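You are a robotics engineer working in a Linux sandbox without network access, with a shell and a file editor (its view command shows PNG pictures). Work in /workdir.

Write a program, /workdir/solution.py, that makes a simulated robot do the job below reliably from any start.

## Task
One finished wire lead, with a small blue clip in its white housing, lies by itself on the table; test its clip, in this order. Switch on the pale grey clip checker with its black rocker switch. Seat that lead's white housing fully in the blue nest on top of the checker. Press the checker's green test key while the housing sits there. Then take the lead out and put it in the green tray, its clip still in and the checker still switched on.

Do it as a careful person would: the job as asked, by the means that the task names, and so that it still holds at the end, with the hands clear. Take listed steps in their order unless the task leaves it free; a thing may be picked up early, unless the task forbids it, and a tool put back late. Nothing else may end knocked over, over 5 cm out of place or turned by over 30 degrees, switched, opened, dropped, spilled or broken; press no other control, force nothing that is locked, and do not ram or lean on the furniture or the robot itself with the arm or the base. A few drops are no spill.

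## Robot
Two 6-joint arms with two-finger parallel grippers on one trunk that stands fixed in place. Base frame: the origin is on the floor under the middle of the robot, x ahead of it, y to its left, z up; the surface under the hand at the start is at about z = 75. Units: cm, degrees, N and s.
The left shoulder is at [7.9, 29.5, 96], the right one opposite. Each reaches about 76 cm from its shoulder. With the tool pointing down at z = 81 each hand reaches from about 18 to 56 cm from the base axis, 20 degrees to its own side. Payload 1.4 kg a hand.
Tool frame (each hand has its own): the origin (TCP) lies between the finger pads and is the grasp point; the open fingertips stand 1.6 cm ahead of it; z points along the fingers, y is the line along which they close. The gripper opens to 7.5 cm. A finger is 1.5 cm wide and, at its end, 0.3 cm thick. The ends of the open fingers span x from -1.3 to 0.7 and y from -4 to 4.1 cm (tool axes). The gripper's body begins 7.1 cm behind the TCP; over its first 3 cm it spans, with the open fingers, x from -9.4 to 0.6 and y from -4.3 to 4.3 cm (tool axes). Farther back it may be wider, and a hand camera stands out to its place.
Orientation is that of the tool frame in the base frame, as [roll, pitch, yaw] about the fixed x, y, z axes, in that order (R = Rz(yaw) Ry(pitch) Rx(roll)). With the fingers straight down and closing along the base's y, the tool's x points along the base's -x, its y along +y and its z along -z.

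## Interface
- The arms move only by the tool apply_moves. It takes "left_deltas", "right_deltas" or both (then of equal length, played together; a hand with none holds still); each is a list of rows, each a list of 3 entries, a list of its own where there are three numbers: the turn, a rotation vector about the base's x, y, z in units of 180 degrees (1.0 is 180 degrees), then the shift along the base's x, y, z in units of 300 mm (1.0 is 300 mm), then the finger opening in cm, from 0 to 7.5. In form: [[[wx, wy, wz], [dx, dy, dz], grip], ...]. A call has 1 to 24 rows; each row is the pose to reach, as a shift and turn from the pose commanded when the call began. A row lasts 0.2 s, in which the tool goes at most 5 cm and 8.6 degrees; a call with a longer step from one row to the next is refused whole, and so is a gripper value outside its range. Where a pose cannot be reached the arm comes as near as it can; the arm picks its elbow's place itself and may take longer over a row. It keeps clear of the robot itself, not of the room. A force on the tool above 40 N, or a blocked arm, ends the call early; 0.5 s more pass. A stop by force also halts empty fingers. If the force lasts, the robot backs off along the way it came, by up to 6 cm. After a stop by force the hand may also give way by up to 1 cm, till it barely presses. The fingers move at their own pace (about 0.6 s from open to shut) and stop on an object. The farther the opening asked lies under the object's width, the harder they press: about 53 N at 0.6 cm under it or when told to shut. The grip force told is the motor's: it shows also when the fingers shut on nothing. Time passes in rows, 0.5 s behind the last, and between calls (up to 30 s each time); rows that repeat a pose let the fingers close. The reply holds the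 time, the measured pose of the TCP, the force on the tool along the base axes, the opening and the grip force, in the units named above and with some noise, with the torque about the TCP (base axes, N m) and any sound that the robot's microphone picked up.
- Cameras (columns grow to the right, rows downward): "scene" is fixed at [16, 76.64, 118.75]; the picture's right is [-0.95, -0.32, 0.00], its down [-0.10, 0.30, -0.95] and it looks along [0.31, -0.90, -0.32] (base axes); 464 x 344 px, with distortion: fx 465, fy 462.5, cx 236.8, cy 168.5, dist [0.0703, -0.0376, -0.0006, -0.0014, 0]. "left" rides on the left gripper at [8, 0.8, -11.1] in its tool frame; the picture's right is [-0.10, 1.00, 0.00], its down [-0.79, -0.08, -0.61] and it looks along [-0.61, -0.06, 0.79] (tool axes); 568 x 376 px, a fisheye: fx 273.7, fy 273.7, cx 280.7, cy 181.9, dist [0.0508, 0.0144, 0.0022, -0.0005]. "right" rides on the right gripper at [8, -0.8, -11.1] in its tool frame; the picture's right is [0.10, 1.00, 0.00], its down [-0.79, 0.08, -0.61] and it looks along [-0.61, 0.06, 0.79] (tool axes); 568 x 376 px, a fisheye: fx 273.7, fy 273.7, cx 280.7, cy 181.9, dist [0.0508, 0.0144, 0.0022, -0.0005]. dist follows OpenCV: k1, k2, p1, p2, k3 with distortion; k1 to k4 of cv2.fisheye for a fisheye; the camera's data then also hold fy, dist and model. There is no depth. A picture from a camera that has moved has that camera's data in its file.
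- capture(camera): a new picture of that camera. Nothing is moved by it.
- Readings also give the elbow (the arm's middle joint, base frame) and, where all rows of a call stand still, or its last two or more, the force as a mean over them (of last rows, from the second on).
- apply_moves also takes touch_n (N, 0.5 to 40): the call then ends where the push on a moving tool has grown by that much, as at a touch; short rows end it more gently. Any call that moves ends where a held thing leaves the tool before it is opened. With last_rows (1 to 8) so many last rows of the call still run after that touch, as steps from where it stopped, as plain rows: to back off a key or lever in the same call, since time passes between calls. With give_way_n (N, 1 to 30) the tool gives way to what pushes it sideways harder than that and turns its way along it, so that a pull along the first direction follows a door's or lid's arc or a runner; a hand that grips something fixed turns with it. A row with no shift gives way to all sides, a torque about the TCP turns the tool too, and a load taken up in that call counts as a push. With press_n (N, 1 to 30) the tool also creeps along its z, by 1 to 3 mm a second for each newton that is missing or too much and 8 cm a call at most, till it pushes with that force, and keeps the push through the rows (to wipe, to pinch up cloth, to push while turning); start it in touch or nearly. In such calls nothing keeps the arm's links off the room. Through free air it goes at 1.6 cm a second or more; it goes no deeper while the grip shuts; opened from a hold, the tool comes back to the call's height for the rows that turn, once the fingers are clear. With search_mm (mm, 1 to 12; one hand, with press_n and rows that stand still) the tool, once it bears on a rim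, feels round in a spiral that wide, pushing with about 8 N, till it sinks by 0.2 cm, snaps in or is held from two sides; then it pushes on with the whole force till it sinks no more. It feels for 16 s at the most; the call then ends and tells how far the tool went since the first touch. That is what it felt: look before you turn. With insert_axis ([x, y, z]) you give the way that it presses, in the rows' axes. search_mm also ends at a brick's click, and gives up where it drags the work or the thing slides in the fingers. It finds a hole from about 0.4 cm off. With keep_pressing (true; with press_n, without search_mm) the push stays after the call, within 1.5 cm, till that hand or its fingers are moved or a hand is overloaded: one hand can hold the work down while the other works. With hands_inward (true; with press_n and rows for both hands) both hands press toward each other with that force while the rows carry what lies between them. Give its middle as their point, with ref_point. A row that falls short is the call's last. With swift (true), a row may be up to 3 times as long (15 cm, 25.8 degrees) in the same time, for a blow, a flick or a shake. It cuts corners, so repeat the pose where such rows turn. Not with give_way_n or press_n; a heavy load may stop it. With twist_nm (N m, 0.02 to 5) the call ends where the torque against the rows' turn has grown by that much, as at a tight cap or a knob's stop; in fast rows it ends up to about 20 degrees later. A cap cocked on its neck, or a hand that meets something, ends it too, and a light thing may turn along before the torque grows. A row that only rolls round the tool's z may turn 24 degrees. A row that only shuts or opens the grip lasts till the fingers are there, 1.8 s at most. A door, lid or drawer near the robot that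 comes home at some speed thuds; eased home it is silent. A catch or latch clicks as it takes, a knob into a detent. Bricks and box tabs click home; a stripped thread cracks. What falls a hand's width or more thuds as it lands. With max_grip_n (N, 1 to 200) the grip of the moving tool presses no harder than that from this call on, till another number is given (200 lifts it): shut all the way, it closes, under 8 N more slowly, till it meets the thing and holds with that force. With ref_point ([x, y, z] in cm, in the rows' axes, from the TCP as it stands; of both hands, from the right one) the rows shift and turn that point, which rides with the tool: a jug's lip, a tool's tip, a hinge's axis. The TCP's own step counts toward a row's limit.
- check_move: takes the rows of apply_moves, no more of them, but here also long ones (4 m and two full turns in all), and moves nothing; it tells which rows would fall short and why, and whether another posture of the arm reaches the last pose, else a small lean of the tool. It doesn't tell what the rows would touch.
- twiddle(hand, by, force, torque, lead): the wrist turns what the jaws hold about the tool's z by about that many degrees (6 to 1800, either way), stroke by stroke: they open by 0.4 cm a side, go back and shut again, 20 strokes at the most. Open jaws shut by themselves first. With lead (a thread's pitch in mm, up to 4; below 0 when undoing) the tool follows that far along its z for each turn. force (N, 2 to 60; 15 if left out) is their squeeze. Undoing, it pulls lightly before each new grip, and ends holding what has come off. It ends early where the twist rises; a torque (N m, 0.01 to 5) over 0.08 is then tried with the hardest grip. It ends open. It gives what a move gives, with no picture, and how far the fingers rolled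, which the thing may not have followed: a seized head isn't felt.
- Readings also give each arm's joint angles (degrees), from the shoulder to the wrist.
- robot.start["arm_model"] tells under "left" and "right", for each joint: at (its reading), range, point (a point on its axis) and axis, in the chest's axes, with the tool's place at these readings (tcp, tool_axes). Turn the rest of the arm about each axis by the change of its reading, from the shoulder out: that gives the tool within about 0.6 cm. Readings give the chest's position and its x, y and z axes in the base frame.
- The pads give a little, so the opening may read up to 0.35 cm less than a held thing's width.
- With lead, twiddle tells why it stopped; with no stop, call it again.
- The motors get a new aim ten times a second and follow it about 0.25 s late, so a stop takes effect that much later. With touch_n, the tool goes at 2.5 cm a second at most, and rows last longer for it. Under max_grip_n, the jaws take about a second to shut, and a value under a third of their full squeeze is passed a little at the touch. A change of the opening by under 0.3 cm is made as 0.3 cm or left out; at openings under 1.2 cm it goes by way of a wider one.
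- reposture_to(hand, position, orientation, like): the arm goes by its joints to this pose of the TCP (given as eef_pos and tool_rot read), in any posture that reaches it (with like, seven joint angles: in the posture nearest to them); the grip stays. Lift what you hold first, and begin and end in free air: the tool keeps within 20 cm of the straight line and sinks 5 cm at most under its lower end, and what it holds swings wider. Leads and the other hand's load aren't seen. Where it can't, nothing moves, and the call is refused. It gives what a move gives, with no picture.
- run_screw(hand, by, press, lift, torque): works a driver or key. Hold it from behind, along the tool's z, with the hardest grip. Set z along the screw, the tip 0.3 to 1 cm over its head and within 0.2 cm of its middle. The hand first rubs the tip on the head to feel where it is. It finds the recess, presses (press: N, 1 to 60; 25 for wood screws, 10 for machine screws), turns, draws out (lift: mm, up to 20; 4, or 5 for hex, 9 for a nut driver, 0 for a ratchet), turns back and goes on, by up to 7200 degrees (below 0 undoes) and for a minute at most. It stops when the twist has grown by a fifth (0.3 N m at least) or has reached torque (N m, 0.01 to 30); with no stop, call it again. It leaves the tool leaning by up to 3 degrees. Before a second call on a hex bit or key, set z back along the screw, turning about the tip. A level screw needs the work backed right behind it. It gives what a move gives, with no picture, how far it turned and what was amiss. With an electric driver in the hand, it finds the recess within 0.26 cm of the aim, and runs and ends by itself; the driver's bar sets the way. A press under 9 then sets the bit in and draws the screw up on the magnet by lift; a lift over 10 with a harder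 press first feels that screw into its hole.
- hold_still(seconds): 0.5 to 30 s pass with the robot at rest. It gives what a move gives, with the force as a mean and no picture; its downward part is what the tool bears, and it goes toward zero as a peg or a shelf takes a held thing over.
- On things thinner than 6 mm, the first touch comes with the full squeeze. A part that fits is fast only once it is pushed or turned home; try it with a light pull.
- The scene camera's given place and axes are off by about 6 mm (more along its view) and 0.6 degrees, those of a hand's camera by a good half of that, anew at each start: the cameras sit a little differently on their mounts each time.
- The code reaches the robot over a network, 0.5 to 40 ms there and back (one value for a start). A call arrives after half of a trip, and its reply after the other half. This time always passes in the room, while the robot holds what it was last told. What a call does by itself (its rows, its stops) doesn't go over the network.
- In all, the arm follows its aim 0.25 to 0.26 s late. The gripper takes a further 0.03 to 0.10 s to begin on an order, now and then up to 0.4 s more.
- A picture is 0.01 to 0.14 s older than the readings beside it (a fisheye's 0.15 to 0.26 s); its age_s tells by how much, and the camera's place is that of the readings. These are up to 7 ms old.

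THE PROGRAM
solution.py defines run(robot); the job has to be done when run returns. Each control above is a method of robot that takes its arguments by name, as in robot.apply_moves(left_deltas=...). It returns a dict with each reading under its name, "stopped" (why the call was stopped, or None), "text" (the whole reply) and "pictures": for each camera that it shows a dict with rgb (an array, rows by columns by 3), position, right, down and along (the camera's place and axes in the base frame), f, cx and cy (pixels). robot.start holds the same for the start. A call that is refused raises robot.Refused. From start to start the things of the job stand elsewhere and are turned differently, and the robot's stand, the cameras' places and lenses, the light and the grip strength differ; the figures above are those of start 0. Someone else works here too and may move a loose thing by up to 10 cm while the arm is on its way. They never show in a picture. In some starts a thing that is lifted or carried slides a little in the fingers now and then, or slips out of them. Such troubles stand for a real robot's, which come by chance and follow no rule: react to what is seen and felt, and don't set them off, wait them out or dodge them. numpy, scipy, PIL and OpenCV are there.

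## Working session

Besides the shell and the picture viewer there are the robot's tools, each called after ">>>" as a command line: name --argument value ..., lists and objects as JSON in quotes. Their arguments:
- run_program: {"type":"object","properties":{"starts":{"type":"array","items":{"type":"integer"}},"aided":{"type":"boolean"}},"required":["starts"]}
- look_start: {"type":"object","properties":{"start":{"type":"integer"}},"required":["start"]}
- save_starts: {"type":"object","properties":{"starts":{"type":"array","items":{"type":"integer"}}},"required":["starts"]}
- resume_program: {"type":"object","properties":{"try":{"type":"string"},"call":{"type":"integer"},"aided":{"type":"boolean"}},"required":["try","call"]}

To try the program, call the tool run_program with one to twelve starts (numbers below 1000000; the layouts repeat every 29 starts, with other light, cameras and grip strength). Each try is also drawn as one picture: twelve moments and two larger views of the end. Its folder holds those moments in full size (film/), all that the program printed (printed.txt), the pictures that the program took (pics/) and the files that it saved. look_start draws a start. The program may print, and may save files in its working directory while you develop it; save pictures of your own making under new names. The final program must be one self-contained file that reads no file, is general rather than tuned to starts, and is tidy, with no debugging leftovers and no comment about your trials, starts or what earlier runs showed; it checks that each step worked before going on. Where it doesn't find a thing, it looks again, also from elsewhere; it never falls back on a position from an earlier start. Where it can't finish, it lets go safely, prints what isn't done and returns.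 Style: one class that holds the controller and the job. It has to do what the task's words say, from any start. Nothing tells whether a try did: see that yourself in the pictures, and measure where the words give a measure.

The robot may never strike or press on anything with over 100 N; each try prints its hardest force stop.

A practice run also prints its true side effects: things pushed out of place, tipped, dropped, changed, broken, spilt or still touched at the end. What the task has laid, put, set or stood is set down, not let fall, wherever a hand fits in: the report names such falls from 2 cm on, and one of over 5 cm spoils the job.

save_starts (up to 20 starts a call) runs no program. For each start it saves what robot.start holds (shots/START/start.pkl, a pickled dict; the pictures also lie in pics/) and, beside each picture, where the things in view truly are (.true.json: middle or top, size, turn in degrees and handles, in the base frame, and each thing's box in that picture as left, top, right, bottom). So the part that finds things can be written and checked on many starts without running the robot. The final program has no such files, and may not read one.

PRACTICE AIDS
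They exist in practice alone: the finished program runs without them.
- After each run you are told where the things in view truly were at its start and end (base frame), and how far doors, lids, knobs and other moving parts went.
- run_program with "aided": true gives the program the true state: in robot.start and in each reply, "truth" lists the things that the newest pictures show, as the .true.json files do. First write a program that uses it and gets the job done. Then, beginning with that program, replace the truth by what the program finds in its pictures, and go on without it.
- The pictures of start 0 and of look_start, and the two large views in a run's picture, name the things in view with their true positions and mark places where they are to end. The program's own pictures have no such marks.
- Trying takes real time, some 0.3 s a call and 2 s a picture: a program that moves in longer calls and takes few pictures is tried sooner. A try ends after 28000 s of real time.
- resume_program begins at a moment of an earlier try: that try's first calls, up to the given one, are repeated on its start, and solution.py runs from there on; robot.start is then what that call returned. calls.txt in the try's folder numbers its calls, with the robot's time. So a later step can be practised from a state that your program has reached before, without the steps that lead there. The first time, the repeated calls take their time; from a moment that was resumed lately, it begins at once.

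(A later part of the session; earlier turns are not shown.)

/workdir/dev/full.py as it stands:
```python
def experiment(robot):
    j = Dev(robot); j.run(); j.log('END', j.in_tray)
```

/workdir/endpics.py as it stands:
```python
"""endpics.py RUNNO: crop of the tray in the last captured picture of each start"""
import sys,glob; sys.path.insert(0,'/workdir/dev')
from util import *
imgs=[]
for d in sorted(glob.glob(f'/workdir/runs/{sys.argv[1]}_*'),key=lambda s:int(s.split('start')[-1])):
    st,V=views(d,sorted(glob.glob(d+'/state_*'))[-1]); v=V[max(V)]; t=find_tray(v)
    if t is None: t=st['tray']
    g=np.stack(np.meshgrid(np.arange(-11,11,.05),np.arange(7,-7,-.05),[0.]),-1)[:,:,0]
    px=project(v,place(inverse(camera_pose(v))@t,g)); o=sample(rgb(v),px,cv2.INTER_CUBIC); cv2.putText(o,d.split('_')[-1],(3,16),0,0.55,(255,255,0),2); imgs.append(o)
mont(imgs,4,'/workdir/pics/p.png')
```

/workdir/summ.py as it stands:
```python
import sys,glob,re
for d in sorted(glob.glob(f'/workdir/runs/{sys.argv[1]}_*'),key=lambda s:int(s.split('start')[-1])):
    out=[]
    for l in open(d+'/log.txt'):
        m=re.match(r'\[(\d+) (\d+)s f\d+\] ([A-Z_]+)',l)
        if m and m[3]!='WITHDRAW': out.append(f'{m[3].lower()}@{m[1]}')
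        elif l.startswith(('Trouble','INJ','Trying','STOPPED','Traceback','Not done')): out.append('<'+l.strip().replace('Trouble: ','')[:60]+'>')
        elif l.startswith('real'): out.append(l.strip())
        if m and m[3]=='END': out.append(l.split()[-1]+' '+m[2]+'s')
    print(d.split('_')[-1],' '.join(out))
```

>>> run_program --starts '[0,3,21,24,1,2,4,5,6,7,8,9]' --aided true

```text
start 0: the program ran to its end; ended at 279 s after 149 calls; force stops 0; side effects: none; picture: runs/024_start0/film.png
truly, at the start (base frame, cm): checker power switch middle [58.8, 5.3, 79.1], turned to -12.0 degrees (shut -12.0, open 12.0); finished wire lead middle [39.2, -3.0, 75.4], turned -90.0 degrees; checker nest top [62.7, 4.7, 79.4], turned -90.0 degrees; checker test key middle [58.8, 1.5, 79.4], slid to -0.0 (shut 0.0, open 0.3); pass tray middle [63.0, 17.2, 76.4], turned 17.0 degrees; rework tray middle [50.3, -2.7, 76.3], turned -90.0 degrees; flexible wire lead middle [57.5, 36.0, 78.3], turned 122.0 degrees; parts scale tare button middle [48.9, -26.4, 76.9], slid to -0.0 (shut 0.0, open 0.2); flexible wire lead middle [60.1, 36.0, 77.5], turned 135.0 degrees; banded lead hank middle [61.1, 39.2, 76.9], turned -90.0 degrees; parts scale middle [57.5, -20.9, 75.9], turned -90.0 degrees; clip checker middle [61.5, 1.5, 77.8], turned -90.0 degrees; flexible wire lead middle [54.1, 48.7, 75.4], turned 80.0 degrees
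truly, at the end (base frame, cm): checker power switch middle [58.8, 5.3, 79.1], turned to 12.0 degrees (shut -12.0, open 12.0); finished wire lead middle [56.8, 16.6, 76.0], turned 105.0 degrees; checker nest top [62.7, 4.7, 79.4], turned -90.0 degrees; checker test key middle [58.8, 1.5, 79.4], slid to -0.0 (shut 0.0, open 0.3); pass tray middle [62.8, 17.2, 76.4], turned 17.0 degrees; parts scale tare button middle [48.9, -26.4, 76.9], slid to -0.0 (shut 0.0, open 0.2); flexible wire lead middle [57.5, 36.0, 78.3], turned 122.0 degrees; banded lead hank middle [61.1, 39.2, 76.9], turned -90.0 degrees; flexible wire lead middle [60.1, 36.0, 77.5], turned 135.0 degrees; flexible wire lead middle [54.1, 48.7, 75.4], turned 80.0 degrees; parts scale middle [57.5, -20.9, 75.9], turned -90.0 degrees; retainer clip middle [57.4, 53.2, 75.2], turned 170.0 degrees; retainer clip middle [58.8, 52.4, 76.0], turned 62.0 degrees; retainer clip middle [58.3, 53.7, 76.2], turned -78.0 degrees; retainer clip middle [58.9, 52.2, 75.4], turned -26.0 degrees; retainer clip middle [59.3, 52.8, 76.4], turned -26.0 degrees
truly, parts that move: checker power switch turns from -12 (shut) to 12 (open) degrees: -12 at the start, -12 to 12 on the way, 12 at the end; checker test key slides from 0 (shut) to 3 (open) mm: -0 at the start, -0 to 3 on the way, -0 at the end; parts scale tare button slides from 0 (shut) to 2 (open) mm: -0 at the start, -0 to -0 on the way, -0 at the end

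start 3: the program ran to its end; ended at 279 s after 149 calls; force stops 0; side effects: none; picture: runs/024_start3/film.png
truly, at the start (base frame, cm): checker power switch middle [63.8, -4.7, 79.1], turned to -12.0 degrees (shut -12.0, open 12.0); finished wire lead middle [44.2, -13.0, 75.4], turned -90.0 degrees; checker nest top [67.7, -5.3, 79.4], turned -90.0 degrees; checker test key middle [63.8, -8.5, 79.4], slid to -0.0 (shut 0.0, open 0.3); pass tray middle [67.6, 10.5, 76.4], turned -66.0 degrees; rework tray middle [55.3, -12.7, 76.3], turned -90.0 degrees; flexible wire lead middle [62.5, 25.9, 78.3], turned 122.0 degrees; parts scale tare button middle [53.9, -36.4, 76.9], slid to -0.0 (shut 0.0, open 0.2); banded lead hank middle [66.1, 29.2, 76.9], turned -90.0 degrees; flexible wire lead middle [65.1, 26.0, 77.5], turned 135.0 degrees; flexible wire lead middle [59.1, 38.6, 75.4], turned 80.0 degrees; parts scale middle [62.5, -30.9, 75.9], turned -90.0 degrees
truly, at the end (base frame, cm): checker power switch middle [63.8, -4.7, 79.1], turned to 12.0 degrees (shut -12.0, open 12.0); finished wire lead middle [65.2, 16.4, 75.9], turned 25.0 degrees; checker nest top [67.7, -5.3, 79.4], turned -90.0 degrees; checker test key middle [63.8, -8.5, 79.4], slid to -0.0 (shut 0.0, open 0.3); pass tray middle [67.3, 10.8, 76.4], turned -66.0 degrees; parts scale tare button middle [53.9, -36.4, 76.9], slid to -0.0 (shut 0.0, open 0.2); flexible wire lead middle [59.1, 38.6, 75.4], turned 80.0 degrees; rework tray middle [55.3, -12.7, 76.3], turned -90.0 degrees; flexible wire lead middle [62.5, 25.9, 78.3], turned 122.0 degrees; banded lead hank middle [66.1, 29.2, 76.9], turned -90.0 degrees; parts scale middle [62.5, -30.9, 75.9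], turned -90.0 degrees; flexible wire lead middle [65.1, 26.0, 77.5], turned 135.0 degrees; retainer clip middle [62.4, 43.2, 75.2], turned 170.0 degrees; retainer clip middle [62.5, 45.4, 76.2], turned 101.0 degrees; retainer clip middle [63.3, 43.7, 76.2], turned -78.0 degrees; retainer clip middle [62.5, 45.0, 75.6], turned 127.0 degrees
truly, parts that move: checker power switch turns from -12 (shut) to 12 (open) degrees: -12 at the start, -12 to 12 on the way, 12 at the end; checker test key slides from 0 (shut) to 3 (open) mm: -0 at the start, -0 to 3 on the way, -0 at the end; parts scale tare button slides from 0 (shut) to 2 (open) mm: -0 at the start, -0 to -0 on the way, -0 at the end

start 21: the program ran to its end; ended at 252 s after 135 calls; force stops 0; side effects: none; picture: runs/024_start21/film.png
truly, at the start (base frame, cm): checker power switch middle [58.8, -4.7, 79.1], turned to -12.0 degrees (shut -12.0, open 12.0); finished wire lead middle [39.2, -13.0, 75.4], turned -90.0 degrees; checker nest top [62.7, -5.3, 79.4], turned -90.0 degrees; checker test key middle [58.8, -8.5, 79.4], slid to -0.0 (shut 0.0, open 0.3); pass tray middle [63.5, 7.2, 76.4], turned -167.0 degrees; rework tray middle [50.3, -12.7, 76.3], turned -90.0 degrees; parts scale tare button middle [48.9, -36.4, 76.9], slid to -0.0 (shut 0.0, open 0.2); clip checker middle [61.5, -8.5, 77.8], turned -90.0 degrees; parts scale middle [57.5, -30.9, 75.9], turned -90.0 degrees; flexible wire lead middle [57.5, 26.0, 78.3], turned 122.0 degrees; flexible wire lead middle [60.1, 26.0, 77.5], turned 135.0 degrees; banded lead hank middle [61.1, 29.2, 76.9], turned -90.0 degrees; flexible wire lead middle [67.8, -6.2, 75.4], turned -178.0 degrees
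truly, at the end (base frame, cm): checker power switch middle [58.8, -4.7, 79.1], turned to 12.0 degrees (shut -12.0, open 12.0); finished wire lead middle [57.5, 7.2, 75.9], turned 102.0 degrees; checker nest top [62.7, -5.3, 79.4], turned -90.0 degrees; checker test key middle [58.8, -8.5, 79.4], slid to -0.0 (shut 0.0, open 0.3); pass tray middle [63.2, 7.2, 76.4], turned -167.0 degrees; parts scale tare button middle [48.9, -36.4, 76.9], slid to -0.0 (shut 0.0, open 0.2); flexible wire lead middle [54.1, 38.6, 75.4], turned 80.0 degrees; flexible wire lead middle [57.5, 26.0, 78.3], turned 122.0 degrees; banded lead hank middle [61.1, 29.2, 76.9], turned -90.0 degrees; parts scale middle [57.5, -30.9, 75.9], turned -90.0 degrees; rework tray middle [50.3, -12.7, 76.3], turned -90.0 degrees; flexible wire lead middle [60.1, 26.0, 77.5], turned 135.0 degrees; retainer clip middle [57.4, 43.2, 75.2], turned 170.0 degrees; retainer clip middle [57.5, 45.4, 76.2], turned 101.0 degrees; retainer clip middle [58.3, 43.7, 76.2], turned -78.0 degrees; retainer clip middle [58.8, 42.4, 76.0], turned 62.0 degrees
truly, parts that move: checker power switch turns from -12 (shut) to 12 (open) degrees: -12 at the start, -12 to 12 on the way, 12 at the end; checker test key slides from 0 (shut) to 3 (open) mm: -0 at the start, -0 to 3 on the way, -0 at the end; parts scale tare button slides from 0 (shut) to 2 (open) mm: -0 at the start, -0 to -0 on the way, -0 at the end

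start 24: the program ran to its end; ended at 272 s after 152 calls; force stops 0; side effects: none; picture: runs/024_start24/film.png
truly, at the start (base frame, cm): checker power switch middle [63.8, 0.3, 79.1], turned to -12.0 degrees (shut -12.0, open 12.0); finished wire lead middle [44.2, -8.0, 75.4], turned -90.0 degrees; checker nest top [67.7, -0.3, 79.4], turned -90.0 degrees; checker test key middle [63.8, -3.5, 79.4], slid to -0.0 (shut 0.0, open 0.3); pass tray middle [59.3, 13.6, 76.3], turned -155.0 degrees; rework tray middle [55.3, -7.7, 76.3], turned -90.0 degrees; parts scale tare button middle [53.9, -31.4, 76.9], slid to -0.0 (shut 0.0, open 0.2); parts scale middle [62.5, -25.9, 75.9], turned -90.0 degrees; clip checker middle [66.5, -3.5, 77.8], turned -90.0 degrees
truly, at the end (base frame, cm): checker power switch middle [63.8, 0.2, 79.1], turned to 12.0 degrees (shut -12.0, open 12.0); finished wire lead middle [53.5, 12.4, 75.8], turned 114.0 degrees; checker nest top [67.7, -0.3, 79.4], turned -90.0 degrees; checker test key middle [63.8, -3.5, 79.4], slid to -0.0 (shut 0.0, open 0.3); pass tray middle [59.2, 13.5, 76.3], turned -154.0 degrees; parts scale tare button middle [53.9, -31.4, 76.9], slid to -0.0 (shut 0.0, open 0.2); flexible wire lead middle [62.5, 30.9, 78.3], turned 122.0 degrees; flexible wire lead middle [59.1, 43.6, 75.4], turned 80.0 degrees; banded lead hank middle [66.1, 34.2, 76.9], turned -90.0 degrees; parts scale middle [62.5, -25.9, 75.9], turned -90.0 degrees; rework tray middle [55.3, -7.7, 76.3], turned -90.0 degrees; flexible wire lead middle [65.1, 31.0, 77.5], turned 135.0 degrees; retainer clip middle [62.4, 48.2, 75.2], turned 170.0 degrees
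truly, parts that move: checker power switch turns from -12 (shut) to 12 (open) degrees: -12 at the start, -12 to 12 on the way, 12 at the end; checker test key slides from 0 (shut) to 3 (open) mm: -0 at the start, -0 to 3 on the way, -0 at the end; parts scale tare button slides from 0 (shut) to 2 (open) mm: -0 at the start, -0 to -0 on the way, -0 at the end

start 1: the program ran to its end; ended at 264 s after 144 calls; force stops 0; side effects: none; picture: runs/024_start1/film.png
truly, at the start (base frame, cm): checker power switch middle [53.8, -4.7, 79.1], turned to -12.0 degrees (shut -12.0, open 12.0); finished wire lead middle [34.2, -13.0, 75.4], turned -90.0 degrees; checker nest top [57.7, -5.3, 79.4], turned -90.0 degrees; checker test key middle [53.8, -8.5, 79.4], slid to -0.0 (shut 0.0, open 0.3); pass tray middle [56.1, 10.9, 76.3], turned 156.0 degrees; rework tray middle [45.3, -12.7, 76.3], turned -90.0 degrees; flexible wire lead middle [52.5, 26.0, 78.3], turned 122.0 degrees; parts scale tare button middle [43.9, -36.4, 76.9], slid to -0.0 (shut 0.0, open 0.2); clip checker middle [56.5, -8.5, 77.8], turned -90.0 degrees; flexible wire lead middle [55.1, 26.0, 77.5], turned 135.0 degrees; banded lead hank middle [56.1, 29.2, 76.9], turned -90.0 degrees; parts scale middle [52.5, -30.9, 75.9], turned -90.0 degrees; flexible wire lead middle [49.1, 38.7, 75.4], turned 80.0 degrees; flexible wire lead middle [62.8, -6.2, 75.5], turned -178.0 degrees; flexible wire lead middle [64.1, -6.8, 75.4], turned 179.0 degrees; flexible wire lead middle [65.4, -7.4, 75.4], turned 177.0 degrees
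truly, at the end (base frame, cm): checker power switch middle [53.8, -4.7, 79.1], turned to 12.0 degrees (shut -12.0, open 12.0); finished wire lead middle [50.6, 14.8, 75.8], turned -135.0 degrees; checker nest top [57.7, -5.3, 79.4], turned -90.0 degrees; checker test key middle [53.8, -8.5, 79.4], slid to -0.0 (shut 0.0, open 0.3); pass tray middle [56.0, 10.9, 76.4], turned 156.0 degrees; parts scale tare button middle [43.9, -36.4, 76.9], slid to -0.0 (shut 0.0, open 0.2); flexible wire lead middle [49.1, 38.7, 75.4], turned 80.0 degrees; flexible wire lead middle [52.5, 26.0, 78.3], turned 122.0 degrees; banded lead hank middle [56.1, 29.2, 76.9], turned -90.0 degrees; parts scale middle [52.5, -30.9, 75.9], turned -90.0 degrees; flexible wire lead middle [55.1, 26.0, 77.5], turned 135.0 degrees; rework tray middle [45.3, -12.7, 76.3], turned -90.0 degrees; retainer clip middle [52.4, 43.2, 75.2], turned 170.0 degrees; retainer clip middle [53.3, 43.7, 76.2], turned -78.0 degrees; retainer clip middle [53.8, 42.4, 76.0], turned 62.0 degrees; retainer clip middle [52.5, 45.4, 76.2], turned 101.0 degrees
truly, parts that move: checker power switch turns from -12 (shut) to 12 (open) degrees: -12 at the start, -12 to 12 on the way, 12 at the end; checker test key slides from 0 (shut) to 3 (open) mm: -0 at the start, -0 to 3 on the way, -0 at the end; parts scale tare button slides from 0 (shut) to 2 (open) mm: -0 at the start, -0 to -0 on the way, -0 at the end

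start 2: the program ran to its end; ended at 537 s after 249 calls; force stops 0; side effects: none; picture: runs/024_start2/film.png
truly, at the start (base frame, cm): checker power switch middle [58.8, 0.3, 79.1], turned to -12.0 degrees (shut -12.0, open 12.0); finished wire lead middle [39.2, -8.0, 75.4], turned -90.0 degrees; checker nest top [62.7, -0.3, 79.4], turned -90.0 degrees; checker test key middle [58.8, -3.5, 79.4], slid to -0.0 (shut 0.0, open 0.3); pass tray middle [47.1, 14.4, 76.3], turned 27.0 degrees; rework tray middle [50.3, -7.7, 76.3], turned -90.0 degrees; parts scale tare button middle [48.9, -31.4, 76.9], slid to -0.0 (shut 0.0, open 0.2); flexible wire lead middle [57.5, 31.0, 78.3], turned 122.0 degrees; parts scale middle [57.5, -25.9, 75.9], turned -90.0 degrees; flexible wire lead middle [60.1, 31.0, 77.5], turned 135.0 degrees; banded lead hank middle [61.1, 34.2, 76.9], turned -90.0 degrees; clip checker middle [61.5, -3.5, 77.8], turned -90.0 degrees; flexible wire lead middle [54.1, 43.6, 75.4], turned 80.0 degrees
truly, at the end (base frame, cm): checker power switch middle [58.8, 0.3, 79.1], turned to 12.0 degrees (shut -12.0, open 12.0); finished wire lead middle [36.3, 4.6, 75.7], turned -179.0 degrees; checker nest top [62.7, -0.3, 79.4], turned -90.0 degrees; checker test key middle [58.8, -3.5, 79.4], slid to -0.0 (shut 0.0, open 0.3); pass tray middle [47.1, 14.4, 76.3], turned 27.0 degrees; parts scale tare button middle [48.9, -31.4, 76.9], slid to -0.0 (shut 0.0, open 0.2); flexible wire lead middle [57.5, 31.0, 78.3], turned 122.0 degrees; parts scale middle [57.5, -25.9, 75.9], turned -90.0 degrees; retainer clip middle [36.2, 5.6, 75.8], turned -179.0 degrees; banded lead hank middle [61.1, 34.2, 76.9], turned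 -90.0 degrees; flexible wire lead middle [54.1, 43.6, 75.4], turned 80.0 degrees; flexible wire lead middle [60.1, 31.0, 77.5], turned 135.0 degrees; rework tray middle [50.3, -7.7, 76.3], turned -90.0 degrees; retainer clip middle [57.4, 48.2, 75.2], turned 170.0 degrees; retainer clip middle [58.8, 47.4, 76.0], turned 62.0 degrees; retainer clip middle [58.3, 48.7, 76.2], turned -78.0 degrees
truly, parts that move: checker power switch turns from -12 (shut) to 12 (open) degrees: -12 at the start, -12 to 12 on the way, 12 at the end; checker test key slides from 0 (shut) to 3 (open) mm: -0 at the start, -0 to -0 on the way, -0 at the end; parts scale tare button slides from 0 (shut) to 2 (open) mm: -0 at the start, -0 to -0 on the way, -0 at the end

start 4: the program ran to its end; ended at 305 s after 169 calls; force stops 0; side effects: none; picture: runs/024_start4/film.png
truly, at the start (base frame, cm): checker power switch middle [58.8, 0.3, 79.1], turned to -12.0 degrees (shut -12.0, open 12.0); finished wire lead middle [39.2, -8.0, 75.4], turned -90.0 degrees; checker nest top [62.7, -0.3, 79.4], turned -90.0 degrees; checker test key middle [58.8, -3.5, 79.4], slid to -0.0 (shut 0.0, open 0.3); pass tray middle [40.7, 18.4, 76.3], turned -15.0 degrees; rework tray middle [50.3, -7.7, 76.3], turned -90.0 degrees; flexible wire lead middle [57.5, 31.0, 78.3], turned 122.0 degrees; flexible wire lead middle [60.1, 31.0, 77.5], turned 135.0 degrees; banded lead hank middle [61.1, 34.2, 76.9], turned -90.0 degrees; parts scale tare button middle [48.9, -31.4, 76.9], slid to -0.0 (shut 0.0, open 0.2); clip checker middle [61.5, -3.5, 77.8], turned -90.0 degrees; flexible wire lead middle [54.1, 43.6, 75.4], turned 80.0 degrees; parts scale middle [57.5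, -25.9, 75.9], turned -90.0 degrees
truly, at the end (base frame, cm): checker power switch middle [58.8, 0.3, 79.1], turned to 12.0 degrees (shut -12.0, open 12.0); finished wire lead middle [34.8, 21.7, 75.8], turned -123.0 degrees; checker nest top [62.7, -0.3, 79.4], turned -90.0 degrees; checker test key middle [58.8, -3.5, 79.4], slid to -0.0 (shut 0.0, open 0.3); pass tray middle [40.7, 18.4, 76.3], turned -15.0 degrees; parts scale tare button middle [48.9, -31.4, 76.9], slid to -0.0 (shut 0.0, open 0.2); flexible wire lead middle [57.5, 31.0, 78.3], turned 122.0 degrees; banded lead hank middle [61.1, 34.2, 76.9], turned -90.0 degrees; flexible wire lead middle [54.1, 43.6, 75.4], turned 80.0 degrees; parts scale middle [57.5, -25.9, 75.9], turned -90.0 degrees; flexible wire lead middle [60.1, 31.0, 77.5], turned 135.0 degrees; rework tray middle [50.3, -7.7, 76.3], turned -90.0 degrees
truly, parts that move: checker power switch turns from -12 (shut) to 12 (open) degrees: -12 at the start, -12 to 12 on the way, 12 at the end; checker test key slides from 0 (shut) to 3 (open) mm: -0 at the start, -0 to 3 on the way, -0 at the end; parts scale tare button slides from 0 (shut) to 2 (open) mm: -0 at the start, -0 to -0 on the way, -0 at the end

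start 5: the program ran to its end; ended at 332 s after 185 calls; force stops 0; side effects: none; picture: runs/024_start5/film.png
truly, at the start (base frame, cm): checker power switch middle [63.8, 0.3, 79.1], turned to -12.0 degrees (shut -12.0, open 12.0); finished wire lead middle [44.2, -8.0, 75.4], turned -90.0 degrees; checker nest top [67.7, -0.3, 79.4], turned -90.0 degrees; checker test key middle [63.8, -3.5, 79.4], slid to -0.0 (shut 0.0, open 0.3); pass tray middle [56.6, 15.0, 76.3], turned 127.0 degrees; rework tray middle [55.3, -7.7, 76.3], turned -90.0 degrees; parts scale tare button middle [53.9, -31.4, 76.9], slid to -0.0 (shut 0.0, open 0.2); parts scale middle [62.5, -25.9, 75.9], turned -90.0 degrees; clip checker middle [66.5, -3.5, 77.8], turned -90.0 degrees; flexible wire lead middle [62.5, 30.9, 78.3], turned 122.0 degrees; banded lead hank middle [66.1, 34.2, 76.9], turned -90.0 degrees; flexible wire lead middle [65.1, 31.0, 77.5], turned 135.0 degrees
truly, at the end (base frame, cm): checker power switch middle [63.8, 0.2, 79.1], turned to 12.0 degrees (shut -12.0, open 12.0); finished wire lead middle [61.1, 11.1, 75.8], turned 45.0 degrees; checker nest top [67.7, -0.3, 79.4], turned -90.0 degrees; checker test key middle [63.8, -3.5, 79.4], slid to -0.0 (shut 0.0, open 0.3); pass tray middle [56.6, 14.5, 76.3], turned 125.0 degrees; parts scale tare button middle [53.9, -31.4, 76.9], slid to -0.0 (shut 0.0, open 0.2); flexible wire lead middle [62.5, 30.9, 78.3], turned 122.0 degrees; flexible wire lead middle [59.1, 43.6, 75.4], turned 80.0 degrees; banded lead hank middle [66.1, 34.2, 76.9], turned -90.0 degrees; parts scale middle [62.5, -25.9, 75.9], turned -90.0 degrees; rework tray middle [55.3, -7.7, 76.3], turned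 -90.0 degrees; flexible wire lead middle [65.1, 31.0, 77.5], turned 135.0 degrees
truly, parts that move: checker power switch turns from -12 (shut) to 12 (open) degrees: -12 at the start, -12 to 12 on the way, 12 at the end; checker test key slides from 0 (shut) to 3 (open) mm: -0 at the start, -0 to 3 on the way, -0 at the end; parts scale tare button slides from 0 (shut) to 2 (open) mm: -0 at the start, -0 to -0 on the way, -0 at the end

start 6: the program ran to its end; ended at 250 s after 127 calls; force stops 0; side effects: none; picture: runs/024_start6/film.png
truly, at the start (base frame, cm): checker power switch middle [58.8, 0.3, 79.1], turned to -12.0 degrees (shut -12.0, open 12.0); finished wire lead middle [39.2, -8.0, 75.4], turned -90.0 degrees; checker nest top [62.7, -0.3, 79.4], turned -90.0 degrees; checker test key middle [58.8, -3.5, 79.4], slid to -0.0 (shut 0.0, open 0.3); pass tray middle [38.1, 11.1, 76.3], turned 103.0 degrees; rework tray middle [50.3, -7.7, 76.3], turned -90.0 degrees; flexible wire lead middle [57.5, 31.0, 78.3], turned 122.0 degrees; parts scale tare button middle [48.9, -31.4, 76.9], slid to -0.0 (shut 0.0, open 0.2); clip checker middle [61.5, -3.5, 77.8], turned -90.0 degrees; flexible wire lead middle [60.1, 31.0, 77.5], turned 135.0 degrees; banded lead hank middle [61.1, 34.2, 76.9], turned -90.0 degrees; parts scale middle [57.5, -25.9, 75.9], turned -90.0 degrees
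truly, at the end (base frame, cm): checker power switch middle [58.8, 0.3, 79.1], turned to 12.0 degrees (shut -12.0, open 12.0); finished wire lead middle [38.3, 17.6, 75.8], turned 172.0 degrees; checker nest top [62.7, -0.3, 79.4], turned -90.0 degrees; checker test key middle [58.8, -3.5, 79.4], slid to -0.0 (shut 0.0, open 0.3); pass tray middle [38.1, 11.1, 76.3], turned 103.0 degrees; parts scale tare button middle [48.9, -31.4, 76.9], slid to -0.0 (shut 0.0, open 0.2); flexible wire lead middle [57.5, 31.0, 78.3], turned 122.0 degrees; banded lead hank middle [61.1, 34.2, 76.9], turned -90.0 degrees; flexible wire lead middle [54.1, 43.6, 75.4], turned 80.0 degrees; parts scale middle [57.5, -25.9, 75.9], turned -90.0 degrees; flexible wire lead middle [60.1, 31.0, 77.5], turned 135.0 degrees; rework tray middle [50.3, -7.7, 76.3], turned -90.0 degrees; retainer clip middle [57.4, 48.2, 75.2], turned 170.0 degrees; retainer clip middle [58.8, 47.4, 76.0], turned 62.0 degrees; retainer clip middle [58.3, 48.7, 76.2], turned -78.0 degrees; retainer clip middle [57.5, 50.4, 76.2], turned 101.0 degrees
truly, parts that move: checker power switch turns from -12 (shut) to 12 (open) degrees: -12 at the start, -12 to 12 on the way, 12 at the end; checker test key slides from 0 (shut) to 3 (open) mm: -0 at the start, -0 to 3 on the way, -0 at the end; parts scale tare button slides from 0 (shut) to 2 (open) mm: -0 at the start, -0 to -0 on the way, -0 at the end

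start 7: the program ran to its end; ended at 620 s after 345 calls; force stops 0; side effects: rework tray was pushed out of place; clip checker was pushed out of place; picture: runs/024_start7/film.png
truly, at the start (base frame, cm): checker power switch middle [58.8, 0.3, 79.1], turned to -12.0 degrees (shut -12.0, open 12.0); finished wire lead middle [39.2, -8.0, 75.4], turned -90.0 degrees; checker nest top [62.7, -0.3, 79.4], turned -90.0 degrees; checker test key middle [58.8, -3.5, 79.4], slid to -0.0 (shut 0.0, open 0.3); pass tray middle [37.7, 15.7, 76.3], turned -110.0 degrees; rework tray middle [50.3, -7.7, 76.3], turned -90.0 degrees; flexible wire lead middle [57.5, 31.0, 78.3], turned 122.0 degrees; flexible wire lead middle [60.1, 31.0, 77.5], turned 135.0 degrees; clip checker middle [61.5, -3.5, 77.8], turned -90.0 degrees; banded lead hank middle [61.1, 34.2, 76.9], turned -90.0 degrees; parts scale tare button middle [48.9, -31.4, 76.9], slid to -0.0 (shut 0.0, open 0.2); parts scale middle [57.5, -25.9, 75.9], turned -90.0 degrees
truly, at the end (base frame, cm): checker power switch middle [50.3, 6.4, 79.1], turned to 12.0 degrees (shut -12.0, open 12.0); finished wire lead middle [40.6, 20.9, 75.8], turned 142.0 degrees; checker nest top [54.2, 6.3, 79.4], turned -84.0 degrees; checker test key middle [50.7, 2.7, 79.4], slid to -0.0 (shut 0.0, open 0.3); pass tray middle [37.7, 15.7, 76.3], turned -110.0 degrees; parts scale tare button middle [48.9, -31.4, 76.9], slid to -0.0 (shut 0.0, open 0.2); flexible wire lead middle [57.5, 31.0, 78.3], turned 122.0 degrees; banded lead hank middle [61.1, 34.2, 76.9], turned -90.0 degrees; flexible wire lead middle [54.1, 43.6, 75.4], turned 80.0 degrees; parts scale middle [57.5, -25.9, 75.9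], turned -90.0 degrees; flexible wire lead middle [60.1, 31.0, 77.5], turned 135.0 degrees; rework tray middle [45.1, -5.7, 76.3], turned -79.0 degrees; retainer clip middle [57.5, 50.4, 76.2], turned 101.0 degrees; clip checker middle [53.4, 3.0, 77.8], turned -84.0 degrees
truly, parts that move: checker power switch turns from -12 (shut) to 12 (open) degrees: -12 at the start, -12 to 12 on the way, 12 at the end; checker test key slides from 0 (shut) to 3 (open) mm: -0 at the start, -0 to 3 on the way, -0 at the end; parts scale tare button slides from 0 (shut) to 2 (open) mm: -0 at the start, -0 to -0 on the way, -0 at the end

start 8: the program ran to its end; ended at 394 s after 230 calls; force stops 0; side effects: none; picture: runs/024_start8/film.png
truly, at the start (base frame, cm): checker power switch middle [58.8, 5.3, 79.1], turned to -12.0 degrees (shut -12.0, open 12.0); finished wire lead middle [39.2, -3.0, 75.4], turned -90.0 degrees; checker nest top [62.7, 4.7, 79.4], turned -90.0 degrees; checker test key middle [58.8, 1.5, 79.4], slid to -0.0 (shut 0.0, open 0.3); pass tray middle [49.8, 17.6, 76.3], turned -168.0 degrees; rework tray middle [50.3, -2.7, 76.3], turned -90.0 degrees; parts scale tare button middle [48.9, -26.4, 76.9], slid to -0.0 (shut 0.0, open 0.2); parts scale middle [57.5, -20.9, 75.9], turned -90.0 degrees; flexible wire lead middle [57.5, 36.0, 78.3], turned 122.0 degrees; clip checker middle [61.5, 1.5, 77.8], turned -90.0 degrees; flexible wire lead middle [60.1, 36.0, 77.5], turned 135.0 degrees; banded lead hank middle [61.1, 39.2, 76.9], turned -90.0 degrees
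truly, at the end (base frame, cm): checker power switch middle [58.8, 5.3, 79.1], turned to 12.0 degrees (shut -12.0, open 12.0); finished wire lead middle [43.6, 15.3, 75.8], turned -70.0 degrees; checker nest top [62.7, 4.7, 79.4], turned -90.0 degrees; checker test key middle [58.8, 1.5, 79.4], slid to -0.0 (shut 0.0, open 0.3); pass tray middle [49.8, 17.6, 76.3], turned -168.0 degrees; parts scale tare button middle [48.9, -26.4, 76.9], slid to -0.0 (shut 0.0, open 0.2); flexible wire lead middle [57.5, 36.0, 78.3], turned 122.0 degrees; parts scale middle [57.5, -20.9, 75.9], turned -90.0 degrees; banded lead hank middle [61.1, 39.2, 76.9], turned -90.0 degrees; flexible wire lead middle [54.1, 48.7, 75.4], turned 80.0 degrees; flexible wire lead middle [60.1, 36.0, 77.5], turned 135.0 degrees; rework tray middle [50.3, -2.7, 76.3], turned -90.0 degrees; retainer clip middle [57.4, 53.2, 75.2], turned 170.0 degrees; retainer clip middle [58.8, 52.4, 76.0], turned 62.0 degrees; retainer clip middle [58.3, 53.7, 76.2], turned -78.0 degrees; retainer clip middle [59.3, 52.8, 76.4], turned -26.0 degrees
truly, parts that move: checker power switch turns from -12 (shut) to 12 (open) degrees: -12 at the start, -12 to 12 on the way, 12 at the end; checker test key slides from 0 (shut) to 3 (open) mm: -0 at the start, -0 to 3 on the way, -0 at the end; parts scale tare button slides from 0 (shut) to 2 (open) mm: -0 at the start, -0 to -0 on the way, -0 at the end

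start 9: the program ran to its end; ended at 253 s after 133 calls; force stops 0; side effects: none; picture: runs/024_start9/film.png
truly, at the start (base frame, cm): checker power switch middle [58.8, 0.3, 79.1], turned to -12.0 degrees (shut -12.0, open 12.0); finished wire lead middle [39.2, -8.0, 75.4], turned -90.0 degrees; checker nest top [62.7, -0.3, 79.4], turned -90.0 degrees; checker test key middle [58.8, -3.5, 79.4], slid to -0.0 (shut 0.0, open 0.3); pass tray middle [52.6, 9.2, 76.3], turned 176.0 degrees; rework tray middle [50.3, -7.7, 76.3], turned -90.0 degrees; parts scale tare button middle [48.9, -31.4, 76.9], slid to -0.0 (shut 0.0, open 0.2); parts scale middle [57.5, -25.9, 75.9], turned -90.0 degrees; flexible wire lead middle [57.5, 31.0, 78.3], turned 122.0 degrees; clip checker middle [61.5, -3.5, 77.8], turned -90.0 degrees; flexible wire lead middle [60.1, 31.0, 77.5], turned 135.0 degrees; banded lead hank middle [61.1, 34.2, 76.9], turned -90.0 degrees; flexible wire lead middle [54.1, 43.6, 75.4], turned 80.0 degrees
truly, at the end (base frame, cm): checker power switch middle [58.8, 0.3, 79.1], turned to 12.0 degrees (shut -12.0, open 12.0); finished wire lead middle [46.2, 11.3, 75.8], turned -112.0 degrees; checker nest top [62.7, -0.3, 79.4], turned -90.0 degrees; checker test key middle [58.8, -3.5, 79.4], slid to -0.0 (shut 0.0, open 0.3); pass tray middle [52.5, 9.2, 76.3], turned 176.0 degrees; parts scale tare button middle [48.9, -31.4, 76.9], slid to -0.0 (shut 0.0, open 0.2); flexible wire lead middle [57.5, 31.0, 78.3], turned 122.0 degrees; banded lead hank middle [61.1, 34.2, 76.9], turned -90.0 degrees; flexible wire lead middle [54.1, 43.6, 75.4], turned 80.0 degrees; parts scale middle [57.5, -25.9, 75.9], turned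 -90.0 degrees; flexible wire lead middle [60.1, 31.0, 77.5], turned 135.0 degrees; rework tray middle [50.6, -7.8, 76.3], turned -89.0 degrees; retainer clip middle [57.4, 48.2, 75.2], turned 170.0 degrees; retainer clip middle [58.8, 47.4, 76.0], turned 62.0 degrees; retainer clip middle [58.3, 48.7, 76.2], turned -78.0 degrees; retainer clip middle [57.5, 50.4, 76.2], turned 101.0 degrees
truly, parts that move: checker power switch turns from -12 (shut) to 12 (open) degrees: -12 at the start, -12 to 12 on the way, 12 at the end; checker test key slides from 0 (shut) to 3 (open) mm: -0 at the start, -0 to 3 on the way, -0 at the end; parts scale tare button slides from 0 (shut) to 2 (open) mm: -0 at the start, -0 to -0 on the way, -0 at the end
```

```bash
cd /workdir; python3 summ.py 024 | sed 's/survey@[0-9]* switch_on@[0-9]* //; s/real time.*//' | cut -c1-900; python3 endpics.py 024
```

```text
start0 pick_up@67 hand_over@80 seat@93 test@103 take_out@115 hand_over@135 put_in_tray@135 put_in_tray@148 end@149 True 279s 
start1 pick_up@61 <INJ pick_up slip> <the housing slipped out of the fingers> set_aside@72 pick_up@85 hand_over@100 seat@111 test@121 take_out@132 put_in_tray@143 end@144 True 264s 
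start2 pick_up@60 <INJ sight_held slip> <the housing slipped out of the fingers> set_aside@78 <the lead is no longer where it was> <the lead lies out of reach> survey@132 <the lead is no longer where it was> <the lead is no longer where it was> <the lead is no longer where it was> survey@196 <the lead is no longer where it was> <the lead is no longer where it was> <the lead is no longer where it was> <Not done: seat the housing; get a pass from the test key; pu> end@249 False 537s 
start3 pick_up@64 hand_over@78 seat@96 test@106 take_out@117 hand_over@134 put_in_tray@134 put_in_tray@148 end@149 True 279s 
start4 pick_up@58 hand_over@70 <INJ hand_over slip> <the housing slipped out of the fingers> set_aside@84 pick_up@97 hand_over@110 seat@128 test@139 take_out@157 put_in_tray@168 end@169 True 305s 
start5 pick_up@65 hand_over@78 seat@91 test@101 take_out@113 hand_over@127 put_in_tray@127 <INJ search slip> <the housing slipped out of the fingers> set_aside@145 pick_up@173 put_in_tray@184 end@185 True 332s 
start6 <INJ search> <the lead is no longer where it was> pick_up@67 hand_over@79 <INJ hand_over moved_checker> <the checker has moved> seat@94 test@104 take_out@115 put_in_tray@126 end@127 True 250s 
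start7 pick_up@57 <INJ pick_up slid> hand_over@73 <INJ hand_over slid> <the housing did not enter the nest> set_aside@101 pick_up@136 hand_over@149 set_aside@157 pick_up@187 <the fingers missed the housing> <the fingers missed the housing> set_aside@226 survey@263 pick_up@281 hand_over@294 seat@306 test@320 take_out@333 <INJ take_out slid> put_in_tray@344 end@345 True 620s 
start8 pick_up@67 hand_over@80 <INJ hand_over flip> set_aside@89 pick_up@121 hand_over@134 set_aside@142 pick_up@165 hand_over@177 seat@192 test@207 take_out@218 put_in_tray@229 end@230 True 394s 
start9 pick_up@59 <INJ pick_up side> pick_up@74 hand_over@87 seat@98 test@110 take_out@121 put_in_tray@132 end@133 True 253s 
start21 pick_up@56 hand_over@69 seat@81 test@92 take_out@105 hand_over@121 put_in_tray@121 put_in_tray@134 end@135 True 252s 
start24 pick_up@71 hand_over@84 seat@99 test@109 take_out@120 hand_over@138 put_in_tray@138 put_in_tray@151 end@152 True 272s 
```

View /workdir/pics/p.png

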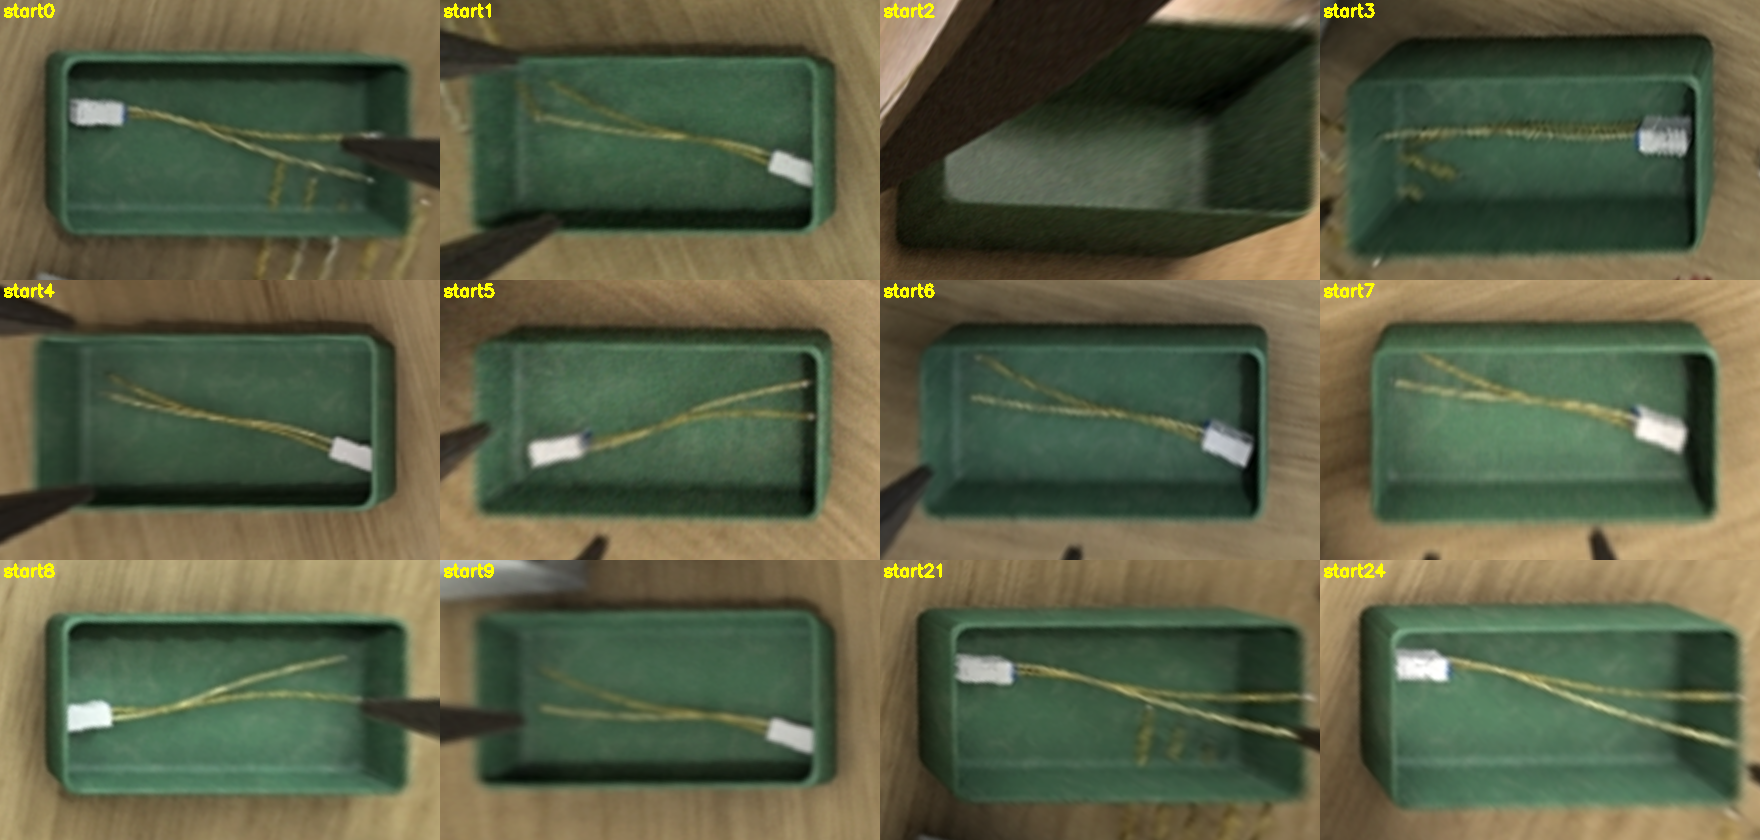

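```bash
cd /workdir && ls && wc -l dev/core.py dev/job.py dev/end.py dev/inj.py dev/full.py build.py && cat build.py && cat dev/end.py && cat dev/inj.py
```

```text
build.py
crop.py
dev
dist.py
dry.py
endpics.py
fits.py
kin.py
mont.py
pics
plot.py
pv.py
runs
shots
solution.py
start0
summ.py
tab.py
tr.py
  714 dev/core.py
  529 dev/job.py
    4 dev/end.py
   39 dev/inj.py
    2 dev/full.py
    4 build.py
 1292 total
import sys
parts=['dev/core.py','dev/job.py']+(['dev/tail.py',sys.argv[1]] if len(sys.argv)>1 else ['dev/end.py'])
open('/workdir/solution.py','w').write(''.join(open('/workdir/'+p).read() for p in parts))
compile(open('/workdir/solution.py').read(),'s','exec')


def run(robot):
    ClipTest(robot).run()
def layout(robot):
    lay = pickle.load(open('/workdir/dev/layouts.pkl', 'rb')); t = robot.truth['pass tray']['centre']
    return int(np.argmin([np.linalg.norm(np.subtract(t, l[1])) for l in lay]))
def holding(j): return first(a for a in j.arms if a.held is not None)
def slip(j):
    a = holding(j)
    for g in (3.0, 0.0): j.robot.apply_moves(**{a.name + '_deltas': [[[0, 0, 0], [0, 0, 0], g]] * 4})
def slid(j): a = holding(j); a.held = centred(nudged(a.held, np.array([0.35, 0, 0.1, 0, 6, 0])))
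def flip(j): j.set_aside(holding(j))
def side(j):
    a = holding(j); t = j.free_place @ pose((5, 0, TRAY_FLOOR + 1.6), turn(0, -62 * a.side)) @ inverse(a.held)
    j.go(a, shifted(t, 6 * Z)); j.slide(a, t); j.release(a); j.slide(a, shifted(t, 6 * Z))
def after(name, nth, what, only=lambda a: True):
    f = getattr(Dev, name); n = [0]
    def g(s, *a, **k):
        r = f(s, *a, **k)
        if only(a):
            n[0] += 1
            if n[0] == nth:
                print('INJ', name, getattr(what, '__name__', ''))
                if isinstance(what, tuple): return shifted(r, what)
                what(s)
        return r
    setattr(Dev, name, g)
def moved_checker(j): j.checker = shifted(j.checker, (-4, 6, 0))
PLAN = {
    1: [('pick_up', 1, slip)],
    2: [('sight_held', 1, slip)],
    4: [('hand_over', 1, slip)],
    5: [('search', 2, slip, lambda a: a[0] == 'green tray')],
    6: [('search', 1, (-4, 6, 0), lambda a: a[0] == 'lead'), ('hand_over', 1, moved_checker), ('search', 2, (-6, 5, 0), lambda a: a[0] == 'green tray')],
    7: [('pick_up', 1, slid), ('hand_over', 1, slid), ('take_out', 1, slid)],
    8: [('hand_over', 1, flip)],
    9: [('pick_up', 1, side)],
}
def experiment(robot):
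    j = Dev(robot); j.survey()
    for p in PLAN.get(layout(robot), []): after(*p)
    j.run(); j.log('END', j.in_tray)
```

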